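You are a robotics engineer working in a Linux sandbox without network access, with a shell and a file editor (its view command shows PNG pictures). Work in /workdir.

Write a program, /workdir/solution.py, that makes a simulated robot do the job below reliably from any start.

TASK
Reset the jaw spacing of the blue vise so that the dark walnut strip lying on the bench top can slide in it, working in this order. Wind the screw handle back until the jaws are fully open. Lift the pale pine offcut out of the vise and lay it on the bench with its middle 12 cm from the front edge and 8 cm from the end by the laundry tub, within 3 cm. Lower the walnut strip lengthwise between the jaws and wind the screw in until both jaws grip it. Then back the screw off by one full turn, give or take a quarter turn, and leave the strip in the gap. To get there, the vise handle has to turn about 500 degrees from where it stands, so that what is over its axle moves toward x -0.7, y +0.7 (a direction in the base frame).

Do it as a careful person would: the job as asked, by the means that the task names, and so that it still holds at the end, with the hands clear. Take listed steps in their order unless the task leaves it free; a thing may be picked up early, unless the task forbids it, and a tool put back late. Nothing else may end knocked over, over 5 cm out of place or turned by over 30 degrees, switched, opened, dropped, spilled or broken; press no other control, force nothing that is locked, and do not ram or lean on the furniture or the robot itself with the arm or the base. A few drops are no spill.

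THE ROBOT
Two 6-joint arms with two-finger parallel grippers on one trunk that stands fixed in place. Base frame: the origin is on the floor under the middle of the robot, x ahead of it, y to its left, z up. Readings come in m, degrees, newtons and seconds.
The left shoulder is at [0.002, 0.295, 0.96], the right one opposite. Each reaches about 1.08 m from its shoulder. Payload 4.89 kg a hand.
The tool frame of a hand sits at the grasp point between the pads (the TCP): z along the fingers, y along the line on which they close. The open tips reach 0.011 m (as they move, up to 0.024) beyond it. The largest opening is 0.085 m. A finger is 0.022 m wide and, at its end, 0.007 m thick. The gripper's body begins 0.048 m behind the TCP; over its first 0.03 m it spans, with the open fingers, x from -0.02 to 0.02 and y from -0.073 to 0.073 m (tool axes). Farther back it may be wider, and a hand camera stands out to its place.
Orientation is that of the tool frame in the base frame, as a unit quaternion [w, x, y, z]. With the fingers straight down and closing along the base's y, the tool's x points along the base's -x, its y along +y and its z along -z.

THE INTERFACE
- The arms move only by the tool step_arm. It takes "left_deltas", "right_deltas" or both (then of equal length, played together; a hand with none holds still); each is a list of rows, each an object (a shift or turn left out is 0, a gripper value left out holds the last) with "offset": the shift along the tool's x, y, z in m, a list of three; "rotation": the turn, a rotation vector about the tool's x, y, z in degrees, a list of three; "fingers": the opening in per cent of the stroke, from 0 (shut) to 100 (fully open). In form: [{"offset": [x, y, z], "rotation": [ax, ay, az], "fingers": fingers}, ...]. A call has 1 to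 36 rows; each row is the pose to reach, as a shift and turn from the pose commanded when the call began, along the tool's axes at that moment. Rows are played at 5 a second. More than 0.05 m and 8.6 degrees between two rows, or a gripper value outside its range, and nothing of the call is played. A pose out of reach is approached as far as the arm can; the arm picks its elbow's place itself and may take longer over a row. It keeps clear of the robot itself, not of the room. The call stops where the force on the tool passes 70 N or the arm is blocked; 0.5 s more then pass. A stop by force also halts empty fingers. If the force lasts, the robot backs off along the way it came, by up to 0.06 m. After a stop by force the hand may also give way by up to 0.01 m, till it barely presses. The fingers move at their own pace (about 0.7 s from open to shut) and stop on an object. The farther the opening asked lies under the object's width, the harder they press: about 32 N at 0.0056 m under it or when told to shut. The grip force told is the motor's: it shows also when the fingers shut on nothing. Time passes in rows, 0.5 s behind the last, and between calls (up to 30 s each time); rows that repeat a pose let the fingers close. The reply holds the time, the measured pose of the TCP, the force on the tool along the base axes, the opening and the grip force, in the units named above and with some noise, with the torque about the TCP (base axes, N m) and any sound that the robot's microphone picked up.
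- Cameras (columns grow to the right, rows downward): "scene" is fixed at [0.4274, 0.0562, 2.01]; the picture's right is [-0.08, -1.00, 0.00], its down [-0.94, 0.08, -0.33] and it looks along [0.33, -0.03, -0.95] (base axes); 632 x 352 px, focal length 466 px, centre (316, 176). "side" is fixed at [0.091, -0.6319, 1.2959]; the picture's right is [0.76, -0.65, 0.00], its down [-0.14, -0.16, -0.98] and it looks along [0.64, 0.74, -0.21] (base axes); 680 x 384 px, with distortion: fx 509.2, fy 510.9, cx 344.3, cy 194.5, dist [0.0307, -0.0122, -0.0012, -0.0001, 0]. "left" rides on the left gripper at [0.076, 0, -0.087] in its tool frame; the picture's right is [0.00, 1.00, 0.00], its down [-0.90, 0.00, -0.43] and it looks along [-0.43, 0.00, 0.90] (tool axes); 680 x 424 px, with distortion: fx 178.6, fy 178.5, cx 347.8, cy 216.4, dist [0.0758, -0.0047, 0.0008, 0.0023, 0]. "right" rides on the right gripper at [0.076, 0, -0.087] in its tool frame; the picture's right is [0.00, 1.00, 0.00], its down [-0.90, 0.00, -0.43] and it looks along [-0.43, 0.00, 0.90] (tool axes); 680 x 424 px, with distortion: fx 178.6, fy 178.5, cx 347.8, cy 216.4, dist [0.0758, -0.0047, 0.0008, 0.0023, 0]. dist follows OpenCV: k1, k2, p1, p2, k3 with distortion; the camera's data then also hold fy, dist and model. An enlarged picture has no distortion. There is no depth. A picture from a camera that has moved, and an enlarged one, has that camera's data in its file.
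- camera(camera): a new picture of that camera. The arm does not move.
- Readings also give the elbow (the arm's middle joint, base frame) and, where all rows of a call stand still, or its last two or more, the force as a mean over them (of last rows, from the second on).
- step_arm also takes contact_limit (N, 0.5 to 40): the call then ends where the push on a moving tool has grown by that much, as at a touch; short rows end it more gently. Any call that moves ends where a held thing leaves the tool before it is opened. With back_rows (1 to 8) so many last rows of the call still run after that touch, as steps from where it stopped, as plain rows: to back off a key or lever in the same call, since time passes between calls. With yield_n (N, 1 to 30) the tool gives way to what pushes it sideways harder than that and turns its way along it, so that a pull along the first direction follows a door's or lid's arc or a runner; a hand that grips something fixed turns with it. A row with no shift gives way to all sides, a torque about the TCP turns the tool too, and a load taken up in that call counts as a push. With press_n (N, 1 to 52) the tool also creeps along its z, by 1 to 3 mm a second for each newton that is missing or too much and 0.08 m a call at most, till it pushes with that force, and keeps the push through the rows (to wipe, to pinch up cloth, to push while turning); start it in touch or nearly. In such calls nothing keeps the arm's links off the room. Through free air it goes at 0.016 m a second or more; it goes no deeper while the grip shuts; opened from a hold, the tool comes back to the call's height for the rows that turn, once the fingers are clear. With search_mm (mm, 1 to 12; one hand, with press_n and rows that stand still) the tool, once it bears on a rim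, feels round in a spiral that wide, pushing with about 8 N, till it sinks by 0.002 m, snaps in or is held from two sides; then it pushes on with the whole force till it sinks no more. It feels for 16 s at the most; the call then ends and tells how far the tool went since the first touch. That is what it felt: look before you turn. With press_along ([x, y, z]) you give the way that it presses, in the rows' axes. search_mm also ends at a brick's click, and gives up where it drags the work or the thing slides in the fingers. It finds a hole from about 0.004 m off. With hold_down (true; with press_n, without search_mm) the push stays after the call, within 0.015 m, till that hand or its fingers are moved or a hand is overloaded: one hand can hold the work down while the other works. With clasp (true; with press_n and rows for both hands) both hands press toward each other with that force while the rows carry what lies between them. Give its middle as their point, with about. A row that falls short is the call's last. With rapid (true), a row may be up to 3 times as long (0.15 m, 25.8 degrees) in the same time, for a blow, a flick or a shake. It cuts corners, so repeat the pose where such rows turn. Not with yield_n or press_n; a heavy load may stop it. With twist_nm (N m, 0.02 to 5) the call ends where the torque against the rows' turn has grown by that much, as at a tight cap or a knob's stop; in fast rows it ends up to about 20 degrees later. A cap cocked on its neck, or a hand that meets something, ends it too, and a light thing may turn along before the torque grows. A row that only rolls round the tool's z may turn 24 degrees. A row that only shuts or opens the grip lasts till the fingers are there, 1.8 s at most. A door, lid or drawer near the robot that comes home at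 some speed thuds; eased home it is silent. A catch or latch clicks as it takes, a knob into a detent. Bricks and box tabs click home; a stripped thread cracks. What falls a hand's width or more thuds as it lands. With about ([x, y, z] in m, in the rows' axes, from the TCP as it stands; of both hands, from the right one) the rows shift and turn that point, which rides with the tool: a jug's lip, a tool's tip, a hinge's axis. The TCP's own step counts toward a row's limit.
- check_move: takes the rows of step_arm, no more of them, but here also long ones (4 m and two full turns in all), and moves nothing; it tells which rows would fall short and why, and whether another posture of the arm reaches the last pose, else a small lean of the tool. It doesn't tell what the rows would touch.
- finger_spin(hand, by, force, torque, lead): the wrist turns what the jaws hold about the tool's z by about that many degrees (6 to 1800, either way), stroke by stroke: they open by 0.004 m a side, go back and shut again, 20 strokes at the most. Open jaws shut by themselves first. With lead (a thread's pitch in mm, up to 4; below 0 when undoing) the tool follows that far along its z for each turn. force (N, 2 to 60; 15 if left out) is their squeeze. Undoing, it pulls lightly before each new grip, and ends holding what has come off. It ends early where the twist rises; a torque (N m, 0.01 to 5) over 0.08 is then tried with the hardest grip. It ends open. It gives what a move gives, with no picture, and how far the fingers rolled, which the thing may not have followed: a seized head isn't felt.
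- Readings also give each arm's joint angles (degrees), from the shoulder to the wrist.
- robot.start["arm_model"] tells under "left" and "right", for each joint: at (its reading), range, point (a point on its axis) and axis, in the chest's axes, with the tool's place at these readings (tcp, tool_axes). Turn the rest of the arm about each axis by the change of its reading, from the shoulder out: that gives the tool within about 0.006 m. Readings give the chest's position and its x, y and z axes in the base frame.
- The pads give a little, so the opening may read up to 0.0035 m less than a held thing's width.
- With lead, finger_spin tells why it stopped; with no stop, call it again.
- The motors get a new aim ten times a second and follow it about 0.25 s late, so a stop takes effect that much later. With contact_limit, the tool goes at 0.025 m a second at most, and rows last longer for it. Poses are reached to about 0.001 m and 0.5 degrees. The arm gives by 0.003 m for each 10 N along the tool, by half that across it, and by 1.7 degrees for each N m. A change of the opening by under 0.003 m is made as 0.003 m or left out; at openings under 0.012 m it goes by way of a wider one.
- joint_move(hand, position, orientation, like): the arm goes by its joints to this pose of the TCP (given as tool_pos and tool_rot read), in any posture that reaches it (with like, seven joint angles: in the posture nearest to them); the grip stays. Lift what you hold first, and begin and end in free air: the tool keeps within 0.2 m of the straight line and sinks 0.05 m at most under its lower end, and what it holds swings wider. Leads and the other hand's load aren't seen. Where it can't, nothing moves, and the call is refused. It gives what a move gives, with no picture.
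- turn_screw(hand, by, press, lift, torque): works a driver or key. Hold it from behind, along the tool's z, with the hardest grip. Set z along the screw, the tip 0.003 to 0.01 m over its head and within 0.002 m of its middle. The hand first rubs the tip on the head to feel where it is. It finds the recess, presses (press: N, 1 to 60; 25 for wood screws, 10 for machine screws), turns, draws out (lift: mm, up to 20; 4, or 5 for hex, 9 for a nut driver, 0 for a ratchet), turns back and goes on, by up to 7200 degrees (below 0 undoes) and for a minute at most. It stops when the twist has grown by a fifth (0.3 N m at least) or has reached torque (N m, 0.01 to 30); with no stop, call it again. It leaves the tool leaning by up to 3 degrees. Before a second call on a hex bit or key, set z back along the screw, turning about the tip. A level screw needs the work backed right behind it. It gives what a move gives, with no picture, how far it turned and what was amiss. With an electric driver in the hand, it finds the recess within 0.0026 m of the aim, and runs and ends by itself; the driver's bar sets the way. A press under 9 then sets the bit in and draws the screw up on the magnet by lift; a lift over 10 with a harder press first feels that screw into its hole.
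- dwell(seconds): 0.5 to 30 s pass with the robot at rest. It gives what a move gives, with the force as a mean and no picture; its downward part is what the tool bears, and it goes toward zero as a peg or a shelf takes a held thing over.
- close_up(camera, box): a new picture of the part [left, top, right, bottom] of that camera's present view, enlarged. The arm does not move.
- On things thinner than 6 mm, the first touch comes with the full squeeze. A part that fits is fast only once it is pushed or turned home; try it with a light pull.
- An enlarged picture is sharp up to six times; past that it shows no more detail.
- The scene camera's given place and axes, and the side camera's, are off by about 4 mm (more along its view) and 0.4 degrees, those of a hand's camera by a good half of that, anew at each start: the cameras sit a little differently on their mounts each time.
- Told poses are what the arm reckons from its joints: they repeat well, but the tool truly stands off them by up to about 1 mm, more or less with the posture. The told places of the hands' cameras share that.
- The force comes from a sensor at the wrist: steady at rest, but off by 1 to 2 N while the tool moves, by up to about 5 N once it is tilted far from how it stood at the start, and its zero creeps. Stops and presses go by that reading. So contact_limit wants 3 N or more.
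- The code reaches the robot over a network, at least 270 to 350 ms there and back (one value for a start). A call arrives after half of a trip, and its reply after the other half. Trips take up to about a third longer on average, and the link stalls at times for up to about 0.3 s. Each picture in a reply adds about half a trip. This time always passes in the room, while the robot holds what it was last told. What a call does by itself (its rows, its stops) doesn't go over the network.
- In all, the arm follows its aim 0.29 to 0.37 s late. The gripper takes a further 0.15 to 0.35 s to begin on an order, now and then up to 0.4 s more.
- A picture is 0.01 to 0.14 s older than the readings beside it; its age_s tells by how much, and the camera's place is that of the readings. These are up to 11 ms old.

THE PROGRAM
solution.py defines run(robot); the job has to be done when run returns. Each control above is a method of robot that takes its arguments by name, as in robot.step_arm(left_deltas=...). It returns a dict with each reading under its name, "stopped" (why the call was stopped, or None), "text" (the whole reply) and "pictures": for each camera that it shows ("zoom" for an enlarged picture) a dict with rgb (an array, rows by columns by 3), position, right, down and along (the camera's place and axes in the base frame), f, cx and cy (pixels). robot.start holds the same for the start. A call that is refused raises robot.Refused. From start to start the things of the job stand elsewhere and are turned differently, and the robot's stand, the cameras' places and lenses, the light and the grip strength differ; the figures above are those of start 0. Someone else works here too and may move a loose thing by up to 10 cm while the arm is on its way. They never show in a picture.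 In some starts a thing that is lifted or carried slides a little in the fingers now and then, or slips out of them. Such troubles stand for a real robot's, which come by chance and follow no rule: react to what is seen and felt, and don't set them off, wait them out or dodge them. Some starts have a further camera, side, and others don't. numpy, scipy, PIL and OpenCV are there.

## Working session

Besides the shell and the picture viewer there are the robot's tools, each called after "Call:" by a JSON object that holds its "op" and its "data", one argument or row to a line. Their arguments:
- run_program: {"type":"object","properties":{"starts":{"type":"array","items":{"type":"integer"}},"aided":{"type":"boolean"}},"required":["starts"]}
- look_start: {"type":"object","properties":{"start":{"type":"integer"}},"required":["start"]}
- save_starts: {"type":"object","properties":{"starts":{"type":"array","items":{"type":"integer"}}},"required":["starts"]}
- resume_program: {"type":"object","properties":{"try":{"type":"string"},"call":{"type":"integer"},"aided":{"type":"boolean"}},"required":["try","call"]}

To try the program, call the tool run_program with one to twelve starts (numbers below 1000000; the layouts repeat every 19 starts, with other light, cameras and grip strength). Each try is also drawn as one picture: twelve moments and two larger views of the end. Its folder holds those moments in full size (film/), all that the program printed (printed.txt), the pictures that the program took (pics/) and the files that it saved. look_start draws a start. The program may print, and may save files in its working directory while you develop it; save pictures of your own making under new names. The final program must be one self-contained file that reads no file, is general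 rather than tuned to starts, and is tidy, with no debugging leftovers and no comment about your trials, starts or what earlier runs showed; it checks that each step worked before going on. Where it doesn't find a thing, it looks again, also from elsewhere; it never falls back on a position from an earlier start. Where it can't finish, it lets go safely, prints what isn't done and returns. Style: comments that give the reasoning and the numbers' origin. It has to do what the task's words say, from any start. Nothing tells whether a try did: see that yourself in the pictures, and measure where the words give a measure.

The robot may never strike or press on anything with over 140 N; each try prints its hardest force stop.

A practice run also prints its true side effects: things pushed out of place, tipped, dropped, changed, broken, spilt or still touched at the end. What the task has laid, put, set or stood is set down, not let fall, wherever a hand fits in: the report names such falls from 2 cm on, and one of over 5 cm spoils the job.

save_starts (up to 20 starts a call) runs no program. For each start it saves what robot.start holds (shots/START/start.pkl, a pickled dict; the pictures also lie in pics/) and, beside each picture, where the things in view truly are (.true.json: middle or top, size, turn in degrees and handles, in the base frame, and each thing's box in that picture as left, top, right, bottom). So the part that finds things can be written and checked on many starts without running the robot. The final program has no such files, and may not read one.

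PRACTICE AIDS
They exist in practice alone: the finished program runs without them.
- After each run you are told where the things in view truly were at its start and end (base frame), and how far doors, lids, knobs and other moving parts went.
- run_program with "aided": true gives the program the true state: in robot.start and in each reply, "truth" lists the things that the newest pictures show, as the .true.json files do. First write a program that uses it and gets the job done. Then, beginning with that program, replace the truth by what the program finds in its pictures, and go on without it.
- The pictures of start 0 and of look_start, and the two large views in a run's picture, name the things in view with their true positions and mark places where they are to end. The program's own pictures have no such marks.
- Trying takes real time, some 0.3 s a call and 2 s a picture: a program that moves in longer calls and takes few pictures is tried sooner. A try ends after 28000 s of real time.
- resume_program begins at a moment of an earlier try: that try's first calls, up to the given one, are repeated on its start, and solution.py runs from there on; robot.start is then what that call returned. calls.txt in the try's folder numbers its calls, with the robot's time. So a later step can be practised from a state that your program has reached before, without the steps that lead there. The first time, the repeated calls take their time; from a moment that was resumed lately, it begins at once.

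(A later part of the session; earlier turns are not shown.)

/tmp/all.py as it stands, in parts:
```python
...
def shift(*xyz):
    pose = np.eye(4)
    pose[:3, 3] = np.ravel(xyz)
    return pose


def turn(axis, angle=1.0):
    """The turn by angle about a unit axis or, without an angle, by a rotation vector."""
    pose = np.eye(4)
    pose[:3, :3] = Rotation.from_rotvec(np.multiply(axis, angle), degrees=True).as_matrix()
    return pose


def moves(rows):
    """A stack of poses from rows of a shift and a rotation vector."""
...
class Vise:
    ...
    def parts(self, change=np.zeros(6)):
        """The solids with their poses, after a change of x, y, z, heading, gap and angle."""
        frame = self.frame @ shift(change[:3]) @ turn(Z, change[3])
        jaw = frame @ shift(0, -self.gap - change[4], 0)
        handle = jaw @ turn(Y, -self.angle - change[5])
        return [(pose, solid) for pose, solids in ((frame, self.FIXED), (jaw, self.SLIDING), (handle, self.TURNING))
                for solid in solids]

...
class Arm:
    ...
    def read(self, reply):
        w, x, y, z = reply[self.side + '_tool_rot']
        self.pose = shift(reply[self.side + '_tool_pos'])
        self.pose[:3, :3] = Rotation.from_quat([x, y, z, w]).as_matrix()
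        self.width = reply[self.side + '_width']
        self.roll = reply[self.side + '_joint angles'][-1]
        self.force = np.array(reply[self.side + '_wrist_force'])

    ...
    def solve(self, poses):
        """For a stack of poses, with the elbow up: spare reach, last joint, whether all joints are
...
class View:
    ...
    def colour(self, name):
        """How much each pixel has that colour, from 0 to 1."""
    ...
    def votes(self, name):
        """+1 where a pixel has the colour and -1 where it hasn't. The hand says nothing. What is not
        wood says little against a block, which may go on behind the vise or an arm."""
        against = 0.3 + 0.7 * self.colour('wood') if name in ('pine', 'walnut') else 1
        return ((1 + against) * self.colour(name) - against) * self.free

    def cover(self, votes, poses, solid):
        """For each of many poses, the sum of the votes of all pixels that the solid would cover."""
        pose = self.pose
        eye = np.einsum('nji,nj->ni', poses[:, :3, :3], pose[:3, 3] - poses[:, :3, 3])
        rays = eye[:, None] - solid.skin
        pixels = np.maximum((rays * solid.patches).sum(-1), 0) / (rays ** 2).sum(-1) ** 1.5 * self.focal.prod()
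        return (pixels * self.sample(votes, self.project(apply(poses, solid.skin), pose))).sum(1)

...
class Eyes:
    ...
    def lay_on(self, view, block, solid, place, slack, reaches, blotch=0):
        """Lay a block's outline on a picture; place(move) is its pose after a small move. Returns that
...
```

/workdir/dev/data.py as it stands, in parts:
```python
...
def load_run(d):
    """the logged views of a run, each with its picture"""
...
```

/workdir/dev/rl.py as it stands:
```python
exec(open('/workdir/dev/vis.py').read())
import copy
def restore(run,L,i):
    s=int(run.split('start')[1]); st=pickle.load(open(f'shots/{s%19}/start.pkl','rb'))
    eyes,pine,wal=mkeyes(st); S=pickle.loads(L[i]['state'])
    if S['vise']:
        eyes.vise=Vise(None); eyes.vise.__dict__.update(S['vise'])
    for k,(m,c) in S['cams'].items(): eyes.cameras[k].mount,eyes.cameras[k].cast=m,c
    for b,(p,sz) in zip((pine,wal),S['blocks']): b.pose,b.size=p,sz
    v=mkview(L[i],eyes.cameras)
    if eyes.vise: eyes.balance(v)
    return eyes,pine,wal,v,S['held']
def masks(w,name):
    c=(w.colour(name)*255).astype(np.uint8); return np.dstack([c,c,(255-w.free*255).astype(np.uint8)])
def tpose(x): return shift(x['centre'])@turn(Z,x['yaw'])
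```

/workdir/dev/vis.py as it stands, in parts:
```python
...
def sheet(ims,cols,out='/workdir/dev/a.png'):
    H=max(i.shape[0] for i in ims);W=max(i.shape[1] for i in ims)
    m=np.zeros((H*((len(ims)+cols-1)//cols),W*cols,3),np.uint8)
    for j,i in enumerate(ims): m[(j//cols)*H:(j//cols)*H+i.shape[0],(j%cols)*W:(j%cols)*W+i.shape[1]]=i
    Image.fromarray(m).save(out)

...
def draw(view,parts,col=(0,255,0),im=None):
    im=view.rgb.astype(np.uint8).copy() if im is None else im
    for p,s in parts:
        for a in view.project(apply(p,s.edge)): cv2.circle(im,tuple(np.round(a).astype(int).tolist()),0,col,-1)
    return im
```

View /workdir/dev/a.png

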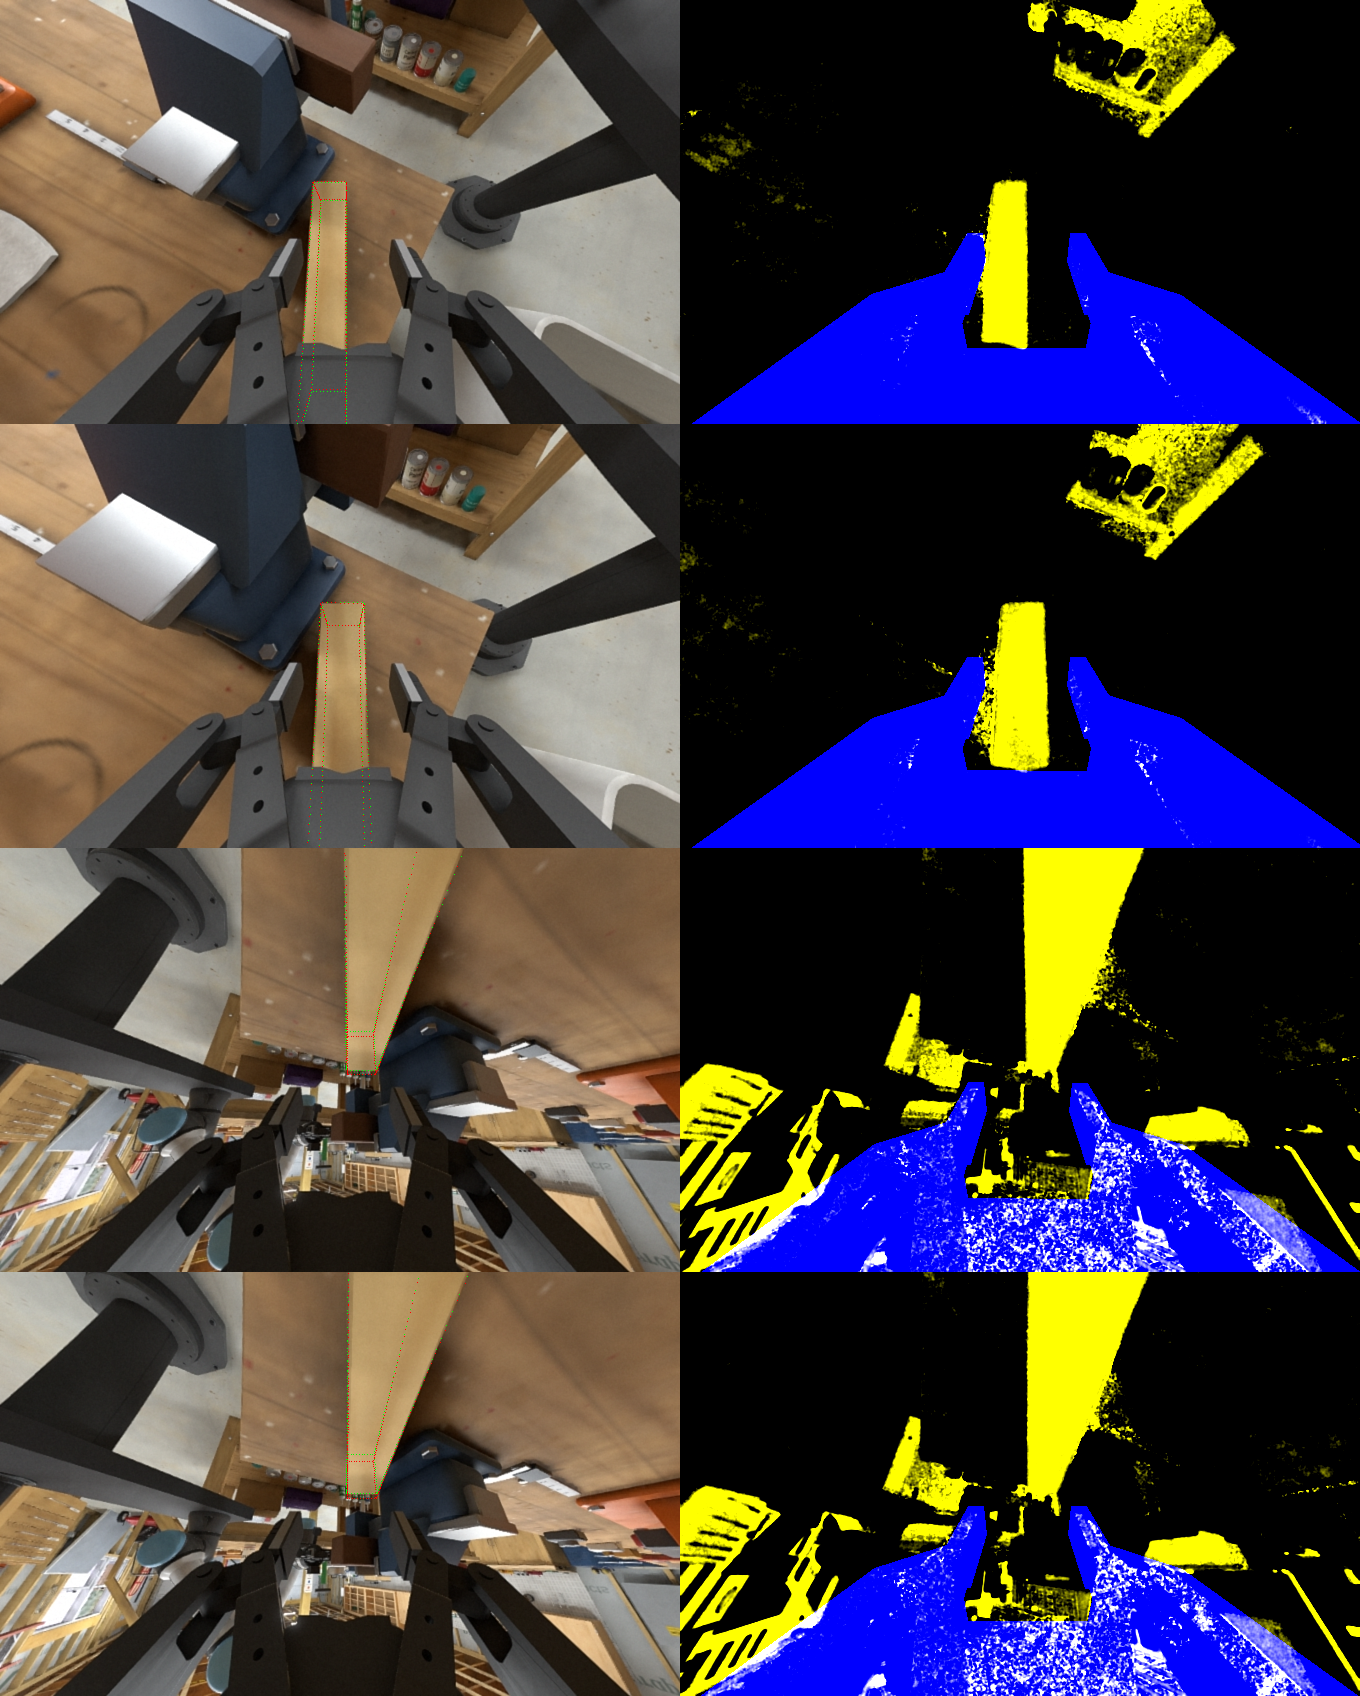

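```bash
cd /workdir; cat dev/data.py; cat > dev/t16.py <<'E'
exec(open('/workdir/dev/rl.py').read())
import os
for run in sorted(glob.glob('runs/019*')+glob.glob('runs/020*')):
    L=load_run(run); prev=None
    for i,v in enumerate(L):
        if v['camera']!='left' or not .03<v['widths'][0]<.045: prev=None; continue
        S=pickle.loads(v['state']); tool=v['poses'][0]
        for n in ('pine','walnut'):
            x=v['T'].get(n+' offcut')
            if x and abs(np.linalg.solve(tool,shift(x['centre']))[1,3])<.004 and np.linalg.norm(tool[:3,3]-x['centre'])<.11:
                c=np.linalg.solve(tool,shift(x['centre']))[:3,3]
                if prev is None: prev=S['held']
                o=(c-prev[:3,3])@prev[:3,:3]
                lean=np.degrees(np.arcsin(abs(prev[2,0])))
                ahead=(tool[:3,0]@Z)>0
                print(run[5:],i,n,'ahead' if ahead else 'behind','lean %.0f'%lean,'centre moved in block axes',(o*1e3).round(1),'tilt',x['tilt'],'expected tilt %.1f'%np.degrees(np.arcsin((tool@prev)[2,0])),'w',v['widths'][0])
E
python dev/t16.py
```

```text
import pickle,glob,json,numpy as np,os
from PIL import Image
def load_run(d):
    """the logged views of a run, each with its picture"""
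    log=pickle.load(open(d+'/views.pkl','rb')); files={}
    for f in sorted(glob.glob(d+'/pics/*.png')):
        a=np.array(Image.open(f).convert('RGB')); files[int(a.astype(np.int64).sum())]=(f,a)
    for v in log:
        v['file'],v['pic']['rgb']=files[v['sum']]; v['T']={x['name']:x for x in v['truth']}
    return log
019_start0 11 pine behind lean 15 centre moved in block axes [-0.4 -0.8  1.1] tilt 0 expected tilt -0.4 w 0.038
019_start0 12 pine behind lean 15 centre moved in block axes [0.3 0.3 0.9] tilt 3 expected tilt 2.9 w 0.038
019_start0 13 pine behind lean 15 centre moved in block axes [ 0.9 -0.   0.5] tilt 2 expected tilt 2.9 w 0.038
019_start0 20 walnut behind lean 25 centre moved in block axes [2.8 0.3 0.4] tilt 0 expected tilt -0.1 w 0.038
019_start0 21 walnut behind lean 25 centre moved in block axes [ 1.2  0.8 -2.2] tilt 2 expected tilt -0.3 w 0.038
019_start0 22 walnut behind lean 25 centre moved in block axes [ 1.2  0.7 -0.7] tilt 0 expected tilt -0.3 w 0.038
019_start14 11 pine ahead lean 30 centre moved in block axes [-0.2  0.1 -0. ] tilt 0 expected tilt 0.1 w 0.038
019_start14 12 pine ahead lean 30 centre moved in block axes [-0.9 -0.1 -0.3] tilt 1 expected tilt -0.2 w 0.038
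019_start14 13 pine ahead lean 30 centre moved in block axes [-0.8  0.1 -0.3] tilt 0 expected tilt 0.4 w 0.038
019_start14 18 walnut behind lean 25 centre moved in block axes [-0.6  0.1  0.9] tilt 0 expected tilt -0.0 w 0.038
019_start14 19 walnut behind lean 25 centre moved in block axes [-0.5 -0.4  0.1] tilt 0 expected tilt -0.1 w 0.038
019_start14 20 walnut behind lean 25 centre moved in block axes [-2.  -0.1  2.9] tilt 2 expected tilt 0.3 w 0.038
019_start3 11 pine behind lean 15 centre moved in block axes [-0.3 -0.5  1.7] tilt 0 expected tilt -0.4 w 0.0381
019_start3 12 pine behind lean 15 centre moved in block axes [-0.3 -0.2 -3.7] tilt 4 expected tilt 0.0 w 0.0381
019_start3 13 pine behind lean 15 centre moved in block axes [ 0.3 -0.3 -3.2] tilt 1 expected tilt 2.5 w 0.0381
019_start3 14 pine behind lean 15 centre moved in block axes [ 0.2 -0.4 -3.5] tilt 4 expected tilt -0.8 w 0.0381
019_start3 15 pine behind lean 15 centre moved in block axes [-0.3  0.3  1.7] tilt 0 expected tilt -0.4 w 0.0381
019_start3 20 walnut ahead lean 15 centre moved in block axes [0.4 0.4 0.4] tilt 0 expected tilt 0.1 w 0.0381
019_start3 21 walnut ahead lean 15 centre moved in block axes [ 0.6 -0.   1.3] tilt 6 expected tilt 5.9 w 0.0381
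019_start3 22 walnut ahead lean 15 centre moved in block axes [ 0.5 -0.4  1.5] tilt 1 expected tilt 0.7 w 0.0381
019_start3 23 walnut ahead lean 15 centre moved in block axes [ 0.8 -0.3  1.2] tilt 1 expected tilt 0.8 w 0.0381
020_start14 11 pine ahead lean 30 centre moved in block axes [-0.6  0.4  0.5] tilt 1 expected tilt -0.5 w 0.038
020_start14 12 pine ahead lean 30 centre moved in block axes [-0.4 -0.2  0.8] tilt 0 expected tilt 0.1 w 0.038
020_start14 13 pine ahead lean 30 centre moved in block axes [-0.7 -0.4 -0.1] tilt 0 expected tilt 0.4 w 0.038
020_start14 18 walnut behind lean 25 centre moved in block axes [-1.8  0.5  0.2] tilt 0 expected tilt -0.2 w 0.038
020_start14 19 walnut behind lean 25 centre moved in block axes [-2.4  0.5  0.9] tilt 0 expected tilt 0.2 w 0.038
020_start14 20 walnut behind lean 25 centre moved in block axes [-2.4  0.3  0.7] tilt 0 expected tilt 0.2 w 0.038
020_start14 21 walnut behind lean 25 centre moved in block axes [-2.5 -0.   0.1] tilt 16 expected tilt 16.2 w 0.038
020_start5 11 pine behind lean 15 centre moved in block axes [-0.  -0.1  1.4] tilt 1 expected tilt -0.6 w 0.038
020_start5 12 pine behind lean 15 centre moved in block axes [ 0.  -0.2  1.7] tilt 0 expected tilt 0.1 w 0.038
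020_start5 13 pine behind lean 15 centre moved in block axes [-0.6 -0.1  1.1] tilt 0 expected tilt 0.3 w 0.038
020_start5 14 pine behind lean 15 centre moved in block axes [-1.8  0.2  5.1] tilt 2 expected tilt -0.3 w 0.038
020_start5 21 walnut behind lean 45 centre moved in block axes [ 1.4 -0.5  1.3] tilt 0 expected tilt 0.2 w 0.038
020_start5 22 walnut behind lean 45 centre moved in block axes [ 1.6 -0.5  1.8] tilt 9 expected tilt -8.5 w 0.038
020_start5 23 walnut behind lean 45 centre moved in block axes [ 1.5 -0.5  2. ] tilt 8 expected tilt -7.9 w 0.038
020_start6 11 pine ahead lean 15 centre moved in block axes [ 1.4 -0.2  0.8] tilt 0 expected tilt -0.5 w 0.0381
020_start6 12 pine ahead lean 15 centre moved in block axes [ 1.1 -0.1  0.5] tilt 0 expected tilt 0.3 w 0.0381
020_start6 13 pine ahead lean 15 centre moved in block axes [0.4 0.4 0.5] tilt 0 expected tilt 0.0 w 0.0381
020_start6 18 walnut behind lean 15 centre moved in block axes [-2.1 -0.7  1.3] tilt 0 expected tilt -0.3 w 0.0381
020_start6 19 walnut behind lean 15 centre moved in block axes [-2.  -1.   0.4] tilt 1 expected tilt 0.4 w 0.0381
020_start6 20 walnut behind lean 15 centre moved in block axes [-1.6 -0.1  0.7] tilt 0 expected tilt 0.1 w 0.0381
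020_start7 11 pine behind lean 15 centre moved in block axes [ 0.2 -0.6  1.4] tilt 0 expected tilt -0.3 w 0.0381
020_start7 12 pine behind lean 15 centre moved in block axes [-0.8 -0.   1.6] tilt 0 expected tilt 0.2 w 0.0381
020_start7 13 pine behind lean 15 centre moved in block axes [-0.4 -0.6  1.6] tilt 11 expected tilt -11.2 w 0.0381
020_start7 14 pine behind lean 15 centre moved in block axes [-0.1 -0.4  0.9] tilt 3 expected tilt -2.8 w 0.0381
020_start7 15 pine behind lean 15 centre moved in block axes [-0.8 -0.2  4.2] tilt 0 expected tilt -2.1 w 0.0381
020_start7 16 pine behind lean 15 centre moved in block axes [-5.3 -0.2 18.6] tilt 0 expected tilt -12.2 w 0.0381
020_start7 17 pine ahead lean 15 centre moved in block axes [-8.6  0.2 27. ] tilt 0 expected tilt -18.1 w 0.0381
020_start7 22 walnut ahead lean 20 centre moved in block axes [-0.2  0.2  0.4] tilt 0 expected tilt 0.3 w 0.0381
020_start7 23 walnut ahead lean 20 centre moved in block axes [-0.6  0.1  1.7] tilt 0 expected tilt 0.1 w 0.0381
020_start7 24 walnut ahead lean 20 centre moved in block axes [-0.2  0.4  0.8] tilt 3 expected tilt 2.8 w 0.0381
020_start7 25 walnut ahead lean 20 centre moved in block axes [0.3 0.1 1.3] tilt 3 expected tilt 3.2 w 0.0381
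020_start7 26 walnut ahead lean 20 centre moved in block axes [-0.9  0.   1.7] tilt 2 expected tilt 2.3 w 0.0381
020_start8 11 pine ahead lean 15 centre moved in block axes [ 2.  -0.1  0.2] tilt 0 expected tilt -0.0 w 0.0379
020_start8 12 pine ahead lean 15 centre moved in block axes [ 1.9 -0.5  0.2] tilt 1 expected tilt -0.0 w 0.0379
020_start8 13 pine ahead lean 15 centre moved in block axes [ 2.2 -0.2  0.2] tilt 0 expected tilt 0.3 w 0.0379
020_start8 18 walnut ahead lean 15 centre moved in block axes [ 1.2 -0.3  0.9] tilt 0 expected tilt -0.3 w 0.0379
020_start8 19 walnut ahead lean 15 centre moved in block axes [2.  0.1 0.8] tilt 0 expected tilt 0.2 w 0.0379
020_start8 20 walnut ahead lean 15 centre moved in block axes [1.7 0.4 1. ] tilt 0 expected tilt -0.1 w 0.0379
020_start9 11 pine ahead lean 15 centre moved in block axes [ 0.1 -0.9  1.4] tilt 0 expected tilt -0.4 w 0.0381
020_start9 12 pine ahead lean 15 centre moved in block axes [ 1.  -0.4 -6.8] tilt 5 expected tilt 0.1 w 0.0381
020_start9 13 pine ahead lean 15 centre moved in block axes [ 0.8  0.2 -7.3] tilt 0 expected tilt 4.9 w 0.0381
020_start9 14 pine ahead lean 15 centre moved in block axes [ 0.7 -0.1 -6.5] tilt 0 expected tilt 4.8 w 0.0381
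020_start9 15 pine ahead lean 15 centre moved in block axes [ 1.2 -0.1 -6.2] tilt 0 expected tilt 4.8 w 0.0381
020_start9 20 walnut ahead lean 65 centre moved in block axes [-1.6 -0.1  1.5] tilt 0 expected tilt 0.4 w 0.0381
020_start9 21 walnut ahead lean 65 centre moved in block axes [-2.1 -0.4  1.4] tilt 1 expected tilt -0.3 w 0.0381
020_start9 22 walnut ahead lean 65 centre moved in block axes [-2.  -0.   1.3] tilt 0 expected tilt 0.5 w 0.0381
```

```bash
cd /workdir; cat > dev/t17.py <<'E'
exec(open('/workdir/dev/rl.py').read())
def drooped(held,tool,by):
    sense=np.sign(np.cross(tool[:3,:3]@held[:3,3],-Z)@tool[:3,1])
    return shift(0,0,.008)@turn(Y,sense*by)@shift(0,0,-.008)@held
D=np.array([-36,-24,-16,-8,0,8,16,24,36,50])
print(D)
for run in sorted(glob.glob('runs/019*')+glob.glob('runs/020*')):
    L=load_run(run); prev=None
    for i,v in enumerate(L):
        if v['camera']!='left' or not .03<v['widths'][0]<.045: prev=None; continue
        eyes,pine,wal,w,held=restore(run,L,i); tool=v['poses'][0]
        for b in (pine,wal):
            x=v['T'].get(b.colour+' offcut')
            if x and abs(np.linalg.solve(tool,shift(x['centre']))[1,3])<.004 and np.linalg.norm(tool[:3,3]-x['centre'])<.11:
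                if prev is None: prev=held
                c=np.linalg.solve(tool,shift(x['centre']))[:3,3]; o=(c-prev[:3,3])@prev[:3,:3]
                solid=b.solid(0.002)
                poses=np.array([tool@drooped(prev,tool,d) for d in D])
                cov=w.cover(w.votes(b.colour),poses,solid)
                q=[eyes.lay_on(w,b,solid,lambda m:p@m,(0.0005,0.0005,0.0005,0,0.1,0.3),(0.003,0.002))[1] for p in poses]
                print(run[5:],i,b.colour[:4],'A' if (tool[:3,0]@Z)>0 else 'B','true %3.0f'%(-np.degrees(o[2]/np.linalg.norm(prev[:3,3]))),(100*cov/cov.max()).round().astype(int),(100*np.array(q)).round().astype(int))
E
python dev/t17.py
```

```text
[-36 -24 -16  -8   0   8  16  24  36  50]
019_start0 11 pine B true  -1 [ 78  89  95 100 100 100  96  91  93  83] [ 3 13 24 57 68 40 15 31  3  3]
019_start0 12 pine B true  -1 [ 77  86  95 100 100  99  95  89  90  80] [ 4 21 31 57 68 48 37 28  6  3]
019_start0 13 pine B true  -0 [ 76  85  93  98 100  99  95  85  86  78] [11 21 34 54 61 43 25 28  0  0]
019_start0 20 waln B true  -0 [ 80  87  90  93 100  91  79  70  68  77] [19 30 27 38 96 63 48 16  9  0]
019_start0 21 waln B true   2 [ 83  89  92  94 100  95  79  70  69  81] [14 27 26 30 59 56 46 28 11  4]
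019_start0 22 waln B true   0 [ 85  90  92  94 100  91  76  68  67  79] [27 16 22 32 68 56 50 11  8  4]
019_start14 11 pine A true   0 [ 79  88  92  96 100  97  87  77  68  56] [ 3  1  3 11 78 58 11  7 12  4]
019_start14 12 pine A true   0 [ 65  82  90  97 100  93  83  74  66  55] [ 1  2 11 21 92 15  5  2 10  5]
019_start14 13 pine A true   0 [ 60  81  89  97 100  93  83  74  65  54] [ 3  6  3 11 86 15  4  1  8  4]
019_start14 18 waln B true  -1 [ 90  97  95  97 100  90  72  68  71  74] [31 31 24 38 78 46 42 12  8  4]
019_start14 19 waln B true  -0 [ 84  90  92  93 100  90  70  68  65  76] [18 16 20 34 64 42 41 14 11  0]
019_start14 20 waln B true  -2 [ 91  98  98 100  99  90  76  68  64  79] [24 29 25 36 50 52 52  8  7 11]
019_start3 11 pine B true  -1 [ 78  88  95 100  99  96  91  89  88  77] [ 0 21 25 63 74 29 16 28 22  0]
019_start3 12 pine B true   3 [ 80  89  95  99 100  97  87  84  86  76] [ 0 26 27 63 87 72 32 35  6  0]
019_start3 13 pine B true   2 [ 81  90  96 100 100  97  89  87  87  76] [ 0 19 23 68 85 71 32 29  0  7]
019_start3 14 pine B true   2 [ 82  90  96 100  99  96  87  82  87  77] [ 0 25 24 66 87 39 10 29  0  4]
019_start3 15 pine B true  -1 [ 79  89  94  98 100  96  87  81  86  75] [ 0 29 40 65 78 49 17 31  0  3]
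019_start3 20 waln A true  -0 [ 23  63  77  91 100  99  92  84  69  58] [13 15 16 33 85 42 12  6  4 13]
019_start3 21 waln A true  -1 [ 76  91  95 100 100  96  89  81  66  56] [ 4 17 28 39 86 43  4  0  1 10]
019_start3 22 waln A true  -1 [ 74  90  95  99 100  95  87  79  66  55] [ 3 16 22 39 90 41  5  1  0 11]
019_start3 23 waln A true  -1 [ 78  90  95  97 100  95  88  80  66  55] [14 19 35 38 87 41  8  2  0 28]
020_start14 11 pine A true  -0 [ 80  89  93  97 100  96  86  77  68  56] [ 1  1  6 14 80 52 13  5 13  5]
020_start14 12 pine A true  -1 [ 67  83  91  98 100  94  83  74  66  55] [ 1  3 12 23 96 17  2  2  9  3]
020_start14 13 pine A true   0 [ 62  81  90  98 100  93  83  74  65  54] [ 6  8  9 24 77 34  3  1  9  2]
020_start14 18 waln B true  -0 [ 86  93  94  94 100  91  70  66  68  74] [24 17 23 36 73 45 17 12 12  7]
020_start14 19 waln B true  -1 [ 83  89  92  94 100  89  70  63  64  76] [26 20 23 29 65 52 33 15  4  4]
020_start14 20 waln B true  -0 [ 86  93  95  94 100  89  75  68  65  79] [14 21 19 30 54 52 47 15  7 11]
020_start14 21 waln B true  -0 [ 85  88  93  95 100  88  74  67  62  77] [14  9 17 20 51 49 26 18  7  7]
020_start5 11 pine B true  -1 [ 80  89  95 100  99  98  92  83  89  86] [ 0 34 36 53 76 29 12  8 23  3]
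020_start5 12 pine B true  -1 [ 82  91  95 100  97  94  85  76  84  83] [ 0 34 38 66 70 18 16  3 26  3]
020_start5 13 pine B true  -1 [ 82  90  94  99 100  98  89  78  84  81] [ 0 39 47 56 63 49 22 21  6  7]
020_start5 14 pine B true  -3 [ 79  90  94  97 100  98  88  80  85  81] [ 0 31 38 51 67 54 27 17 16 10]
020_start5 21 waln B true  -1 [ 21  35  56  79 100  99  84  78  42  -3] [ 3  5 12 24 79 41  8  4 18  6]
020_start5 22 waln B true  -1 [ 44  57  80  90 100  91  84  87  68  47] [ 6  6 12 29 86 51  4 19 10  5]
020_start5 23 waln B true  -1 [ 36  50  76  92  96 100  92  90  68  46] [ 1  2  8  8 78 79  7  0  8  2]
020_start6 11 pine A true  -1 [ 60  85  93  98 100  95  88  81  68  57] [ 0  0 18 25 85 33 15  1  0  0]
020_start6 12 pine A true  -0 [ 25  66  82  95 100  93  86  80  66  56] [ 0  0  0 12 92 16  1  0  0  0]
020_start6 13 pine A true  -0 [ 15  65  83  95 100  93  87  80  67  57] [ 0  0  0 22 95 18  0  0  0  0]
020_start6 18 waln B true  -1 [ 86  92  96  99 100  93  78  65  67  70] [ 0  0  6 33 93 58 46 46 37  0]
020_start6 19 waln B true  -0 [ 83  89  93  97 100  94  79  67  63  68] [ 0  0  8 32 87 47 41 43 43  0]
020_start6 20 waln B true  -0 [ 87  93  97 100 100  95  83  71  69  72] [ 0 12 30 36 61 48 44 49 45  0]
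020_start7 11 pine B true  -1 [ 79  86  92  98 100  97  91  85  90  84] [ 0 24 21 61 80 76 37 35 26  0]
020_start7 12 pine B true  -1 [ 82  89  94  99 100  97  89  81  87  82] [ 0 21 50 74 61 62 14  0 25  0]
020_start7 13 pine B true  -1 [ 82  88  93  97 100  97  85  78  84  80] [ 0 24 23 38 85 79 43 33 26  0]
020_start7 14 pine B true  -1 [ 84  90  95  99 100  96  86  79  86  82] [ 0 10 56 81 82 65  6  0 27  0]
020_start7 15 pine B true  -3 [ 81  89  93  98 100  99  88  80  83  80] [ 0 21 56 47 52 38 21 15 13  0]
020_start7 16 pine B true -12 [ 80  88  93  99 100  97  85  75  80  76] [ 0 26 47 49 48 47 25 22 15  0]
020_start7 17 pine A true -17 [ 85  92  98 100 100  97  87  79  85  81] [ 0  0 40 64 40 49 24 25 23  4]
020_start7 22 waln A true  -0 [ 41  69  81  91 100  98  91  79  67  55] [14 16 16 25 86 57 12  6  1  1]
020_start7 23 waln A true  -1 [ 78  89  94  98 100  94  87  76  65  54] [15 16 18 34 83 33  4  1  0 12]
020_start7 24 waln A true  -1 [ 76  89  94  98 100  95  88  77  65  53] [15 16 18 33 96 38  9  1  0  2]
020_start7 25 waln A true  -1 [ 81  91  94  98 100  95  87  76  65  53] [17 23 15 26 73 22  9  0  2 27]
020_start7 26 waln A true  -1 [ 81  91  94  98 100  95  88  77  65  54] [17 23 18 30 77 25 10  2  2 29]
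020_start8 11 pine A true  -0 [ 65  88  94 100 100  95  88  80  66  57] [ 3 21 19 38 83 39 10  2  0  0]
020_start8 12 pine A true  -0 [ 35  70  86  98 100  92  85  77  64  55] [ 3 11 10 31 84 12  0  0  0  0]
020_start8 13 pine A true  -0 [ 20  68  85  97 100  93  85  77  64  55] [ 3 16 18 33 98 36  0  0  0  0]
020_start8 18 waln A true  -1 [ 32  68  83  94 100  96  90  82  68  57] [ 3  3 17 29 95 41 11  4  1  2]
020_start8 19 waln A true  -1 [ 73  87  93  98 100  94  87  80  66  56] [ 0  2 19 34 88 36  6  3  1  0]
020_start8 20 waln A true  -1 [ 75  90  95 100 100  94  88  80  66  56] [ 1  5 18 31 82 30  8  3  2 25]
020_start9 11 pine A true  -1 [ 62  87  95  99 100  96  88  80  66  56] [11 18 20 40 95 28 10  2  0  0]
020_start9 12 pine A true   4 [ 16  58  77  91 100  97  89  81  67  57] [ 9  0  0  0 21 38  0  0  0  0]
020_start9 13 pine A true   5 [ 21  62  78  90 100  98  90  82  68  58] [12  0  0  0 22 52  3  1  0  0]
020_start9 14 pine A true   4 [  7  57  77  91 100  98  89  81  67  57] [13  0  0  0 32 40  1  1  0  0]
020_start9 15 pine A true   4 [  7  57  76  90 100  97  89  81  67  57] [13  0  0  2 25 40  1  0  0  0]
020_start9 20 waln A true  -1 [ 61  75  86  94 100  92  81  70  56  44] [ 3  1  8 21 78 45 12  6  0  0]
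020_start9 21 waln A true  -1 [ 68  78  84  92 100  91  80  69  56  43] [ 2  4  6 16 79 41  4  1  0  0]
020_start9 22 waln A true  -1 [ 75  81  86  92 100  91  80  69  57  45] [ 7  8  8 14 78 57  5  0  0  0]
```

```bash
cd /workdir; tail -22 runs/020_start8/printed.txt | cut -c1-200; cat > dev/t15.py <<'E'
exec(open('/workdir/dev/rl.py').read())
run='runs/020_start8'; L=load_run(run)
ims=[]
idx=[i for i,v in enumerate(L) if v['camera']=='right']; print(idx)
for i in idx[:3]+idx[3:6]:
    v=L[i]; eyes,pine,wal,w,held=restore(run,L,i)
    vise=eyes.vise
    im=draw(w,[p for p in vise.parts() if p[1] is vise.KNOB]); 
    changes=np.arange(-180,180,15)
    poses = vise.frame @ shift(0, -vise.gap, 0) @ moves([(0, 0, 0, 0, -vise.angle - by, 0) for by in changes])
    print(i,w.cover(w.votes('black'), poses, vise.KNOB).round())
    ims+=[cv2.resize(a[60:300,200:500],None,fx=1.5,fy=1.5) for a in (im,masks(w,'black'))]
sheet(ims,4)
E
python dev/t15.py
```

```text
 pick walnut True width 0.0379 grip [-80.5   2.8  10.0] [-178.2   0.4 -23.5]
   [18] held walnut ('[  1.0  -0.0   1.5] [  0.0  -0.0  -0.0]', '(-0.169 0.281 0.124 h-3.5 p0.3) ERR [ -0.2   0.3   0.6] [ -0.2   0.3  -0.4] tilt 0') [["held", 0.93]]
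   [19] held walnut ('[  0.8  -0.0   1.5] [  0.0   0.2  -0.0]', '(-0.004 -0.026 0.125 h-0.3 p0.0) ERR [ -1.2  -0.1   0.7] [  0.0   0.0  -0.2] tilt 0') [["held", 0.81]]
 carry (-0.004 -0.025 0.049 h0.0 p-0.0) 2.0s
   stop left stopped in row 17 (left hand): the force on the tool changed by as much as was asked; the commanded pose now lies on the row's line, as far along as the tool got
   [20] held walnut ('[  1.1  -0.0   1.3] [ -0.0   0.1  -0.0]', '(-0.003 -0.024 0.050 h0.2 p0.2) ERR [ -0.6  -0.4   0.3] [ -0.0   0.2   0.3] tilt 0') [["held", 0.76]]
 lower True [ -0.2   0.4  -0.2] [ -0.0   0.1   0.2]
 put True
   [21] find pine (-0.170 0.067 -0.040 h-60.5 p-0.0) ERR [ -0.8  -1.9  -0.8] [  0.0  -0.0  -0.4] tilt 0 [[0, -0.04, 0.71]] 0.6s
   [21] find walnut (-0.003 -0.025 0.049 h0.6 p-0.0) ERR [ -0.3  -0.6  -0.8] [ -0.0  -0.0   0.7] tilt 0 [[0, 0.049, 0.87]] 0.5s
== clamp
 take True width 0.0163 force [-3.5 -5.   2.3]
   stop right stopped in row 4 (right hand): the force on the tool changed by as much as was asked; the commanded pose now lies on the row's line, as far along as the tool got
   blocked? True -265.0
 wind blocked uvz 0.6988 0.5733 0.9692 h 0.13 gap 39.1 ang -265.0
== back_off
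 take True width 0.0163 force [-4.1 -4.   1.4]
 wind there uvz 0.6988 0.5733 0.9692 h 0.13 gap 45.1 ang 94.5
 knob False 94.5
 knob False 94.5
Stopped: the handle's knob is nowhere to be seen. Not done: back the screw off by one turn; see that all is still in place.
== stand_down
[4, 5, 6, 22, 23, 24, 25, 26, 27]
4 [-245. -247. -189.  -23. -228. -253. -253. -259. -259. -240. -219. -207. -232. -223. -221. -228. -240. -249. -256. -257. -260. -254. -253. -251.]
5 [-229. -155.  -90.  -70. -198. -257. -253. -253. -214. -183. -247. -246. -245. -251. -253. -254. -260. -257. -257. -249. -240. -228. -221. -223.]
6 [-241. -233. -177. -120. -125.  -61.  -90.  -97. -174. -204. -220. -232. -241. -248. -253. -253. -255. -257. -259. -257. -256. -254. -253. -249.]
22 [-254. -260. -257. -215. -196. -239. -230. -224. -226. -235. -206.  -91.  -23. -132. -240. -251. -252. -248. -243. -246. -238. -168. -229. -252.]
23 [-248. -248. -182. -199. -243. -241. -243. -248. -249. -253. -247. -159.  -18.  -30. -218. -225. -221. -225. -215. -203. -211. -254. -256. -253.]
24 [-121.  -73. -188. -207. -222. -232. -240. -247. -250. -250. -251. -253.  -59. -245. -251. -250. -247. -242. -235. -225. -212. -189. -130.  -56.]
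```

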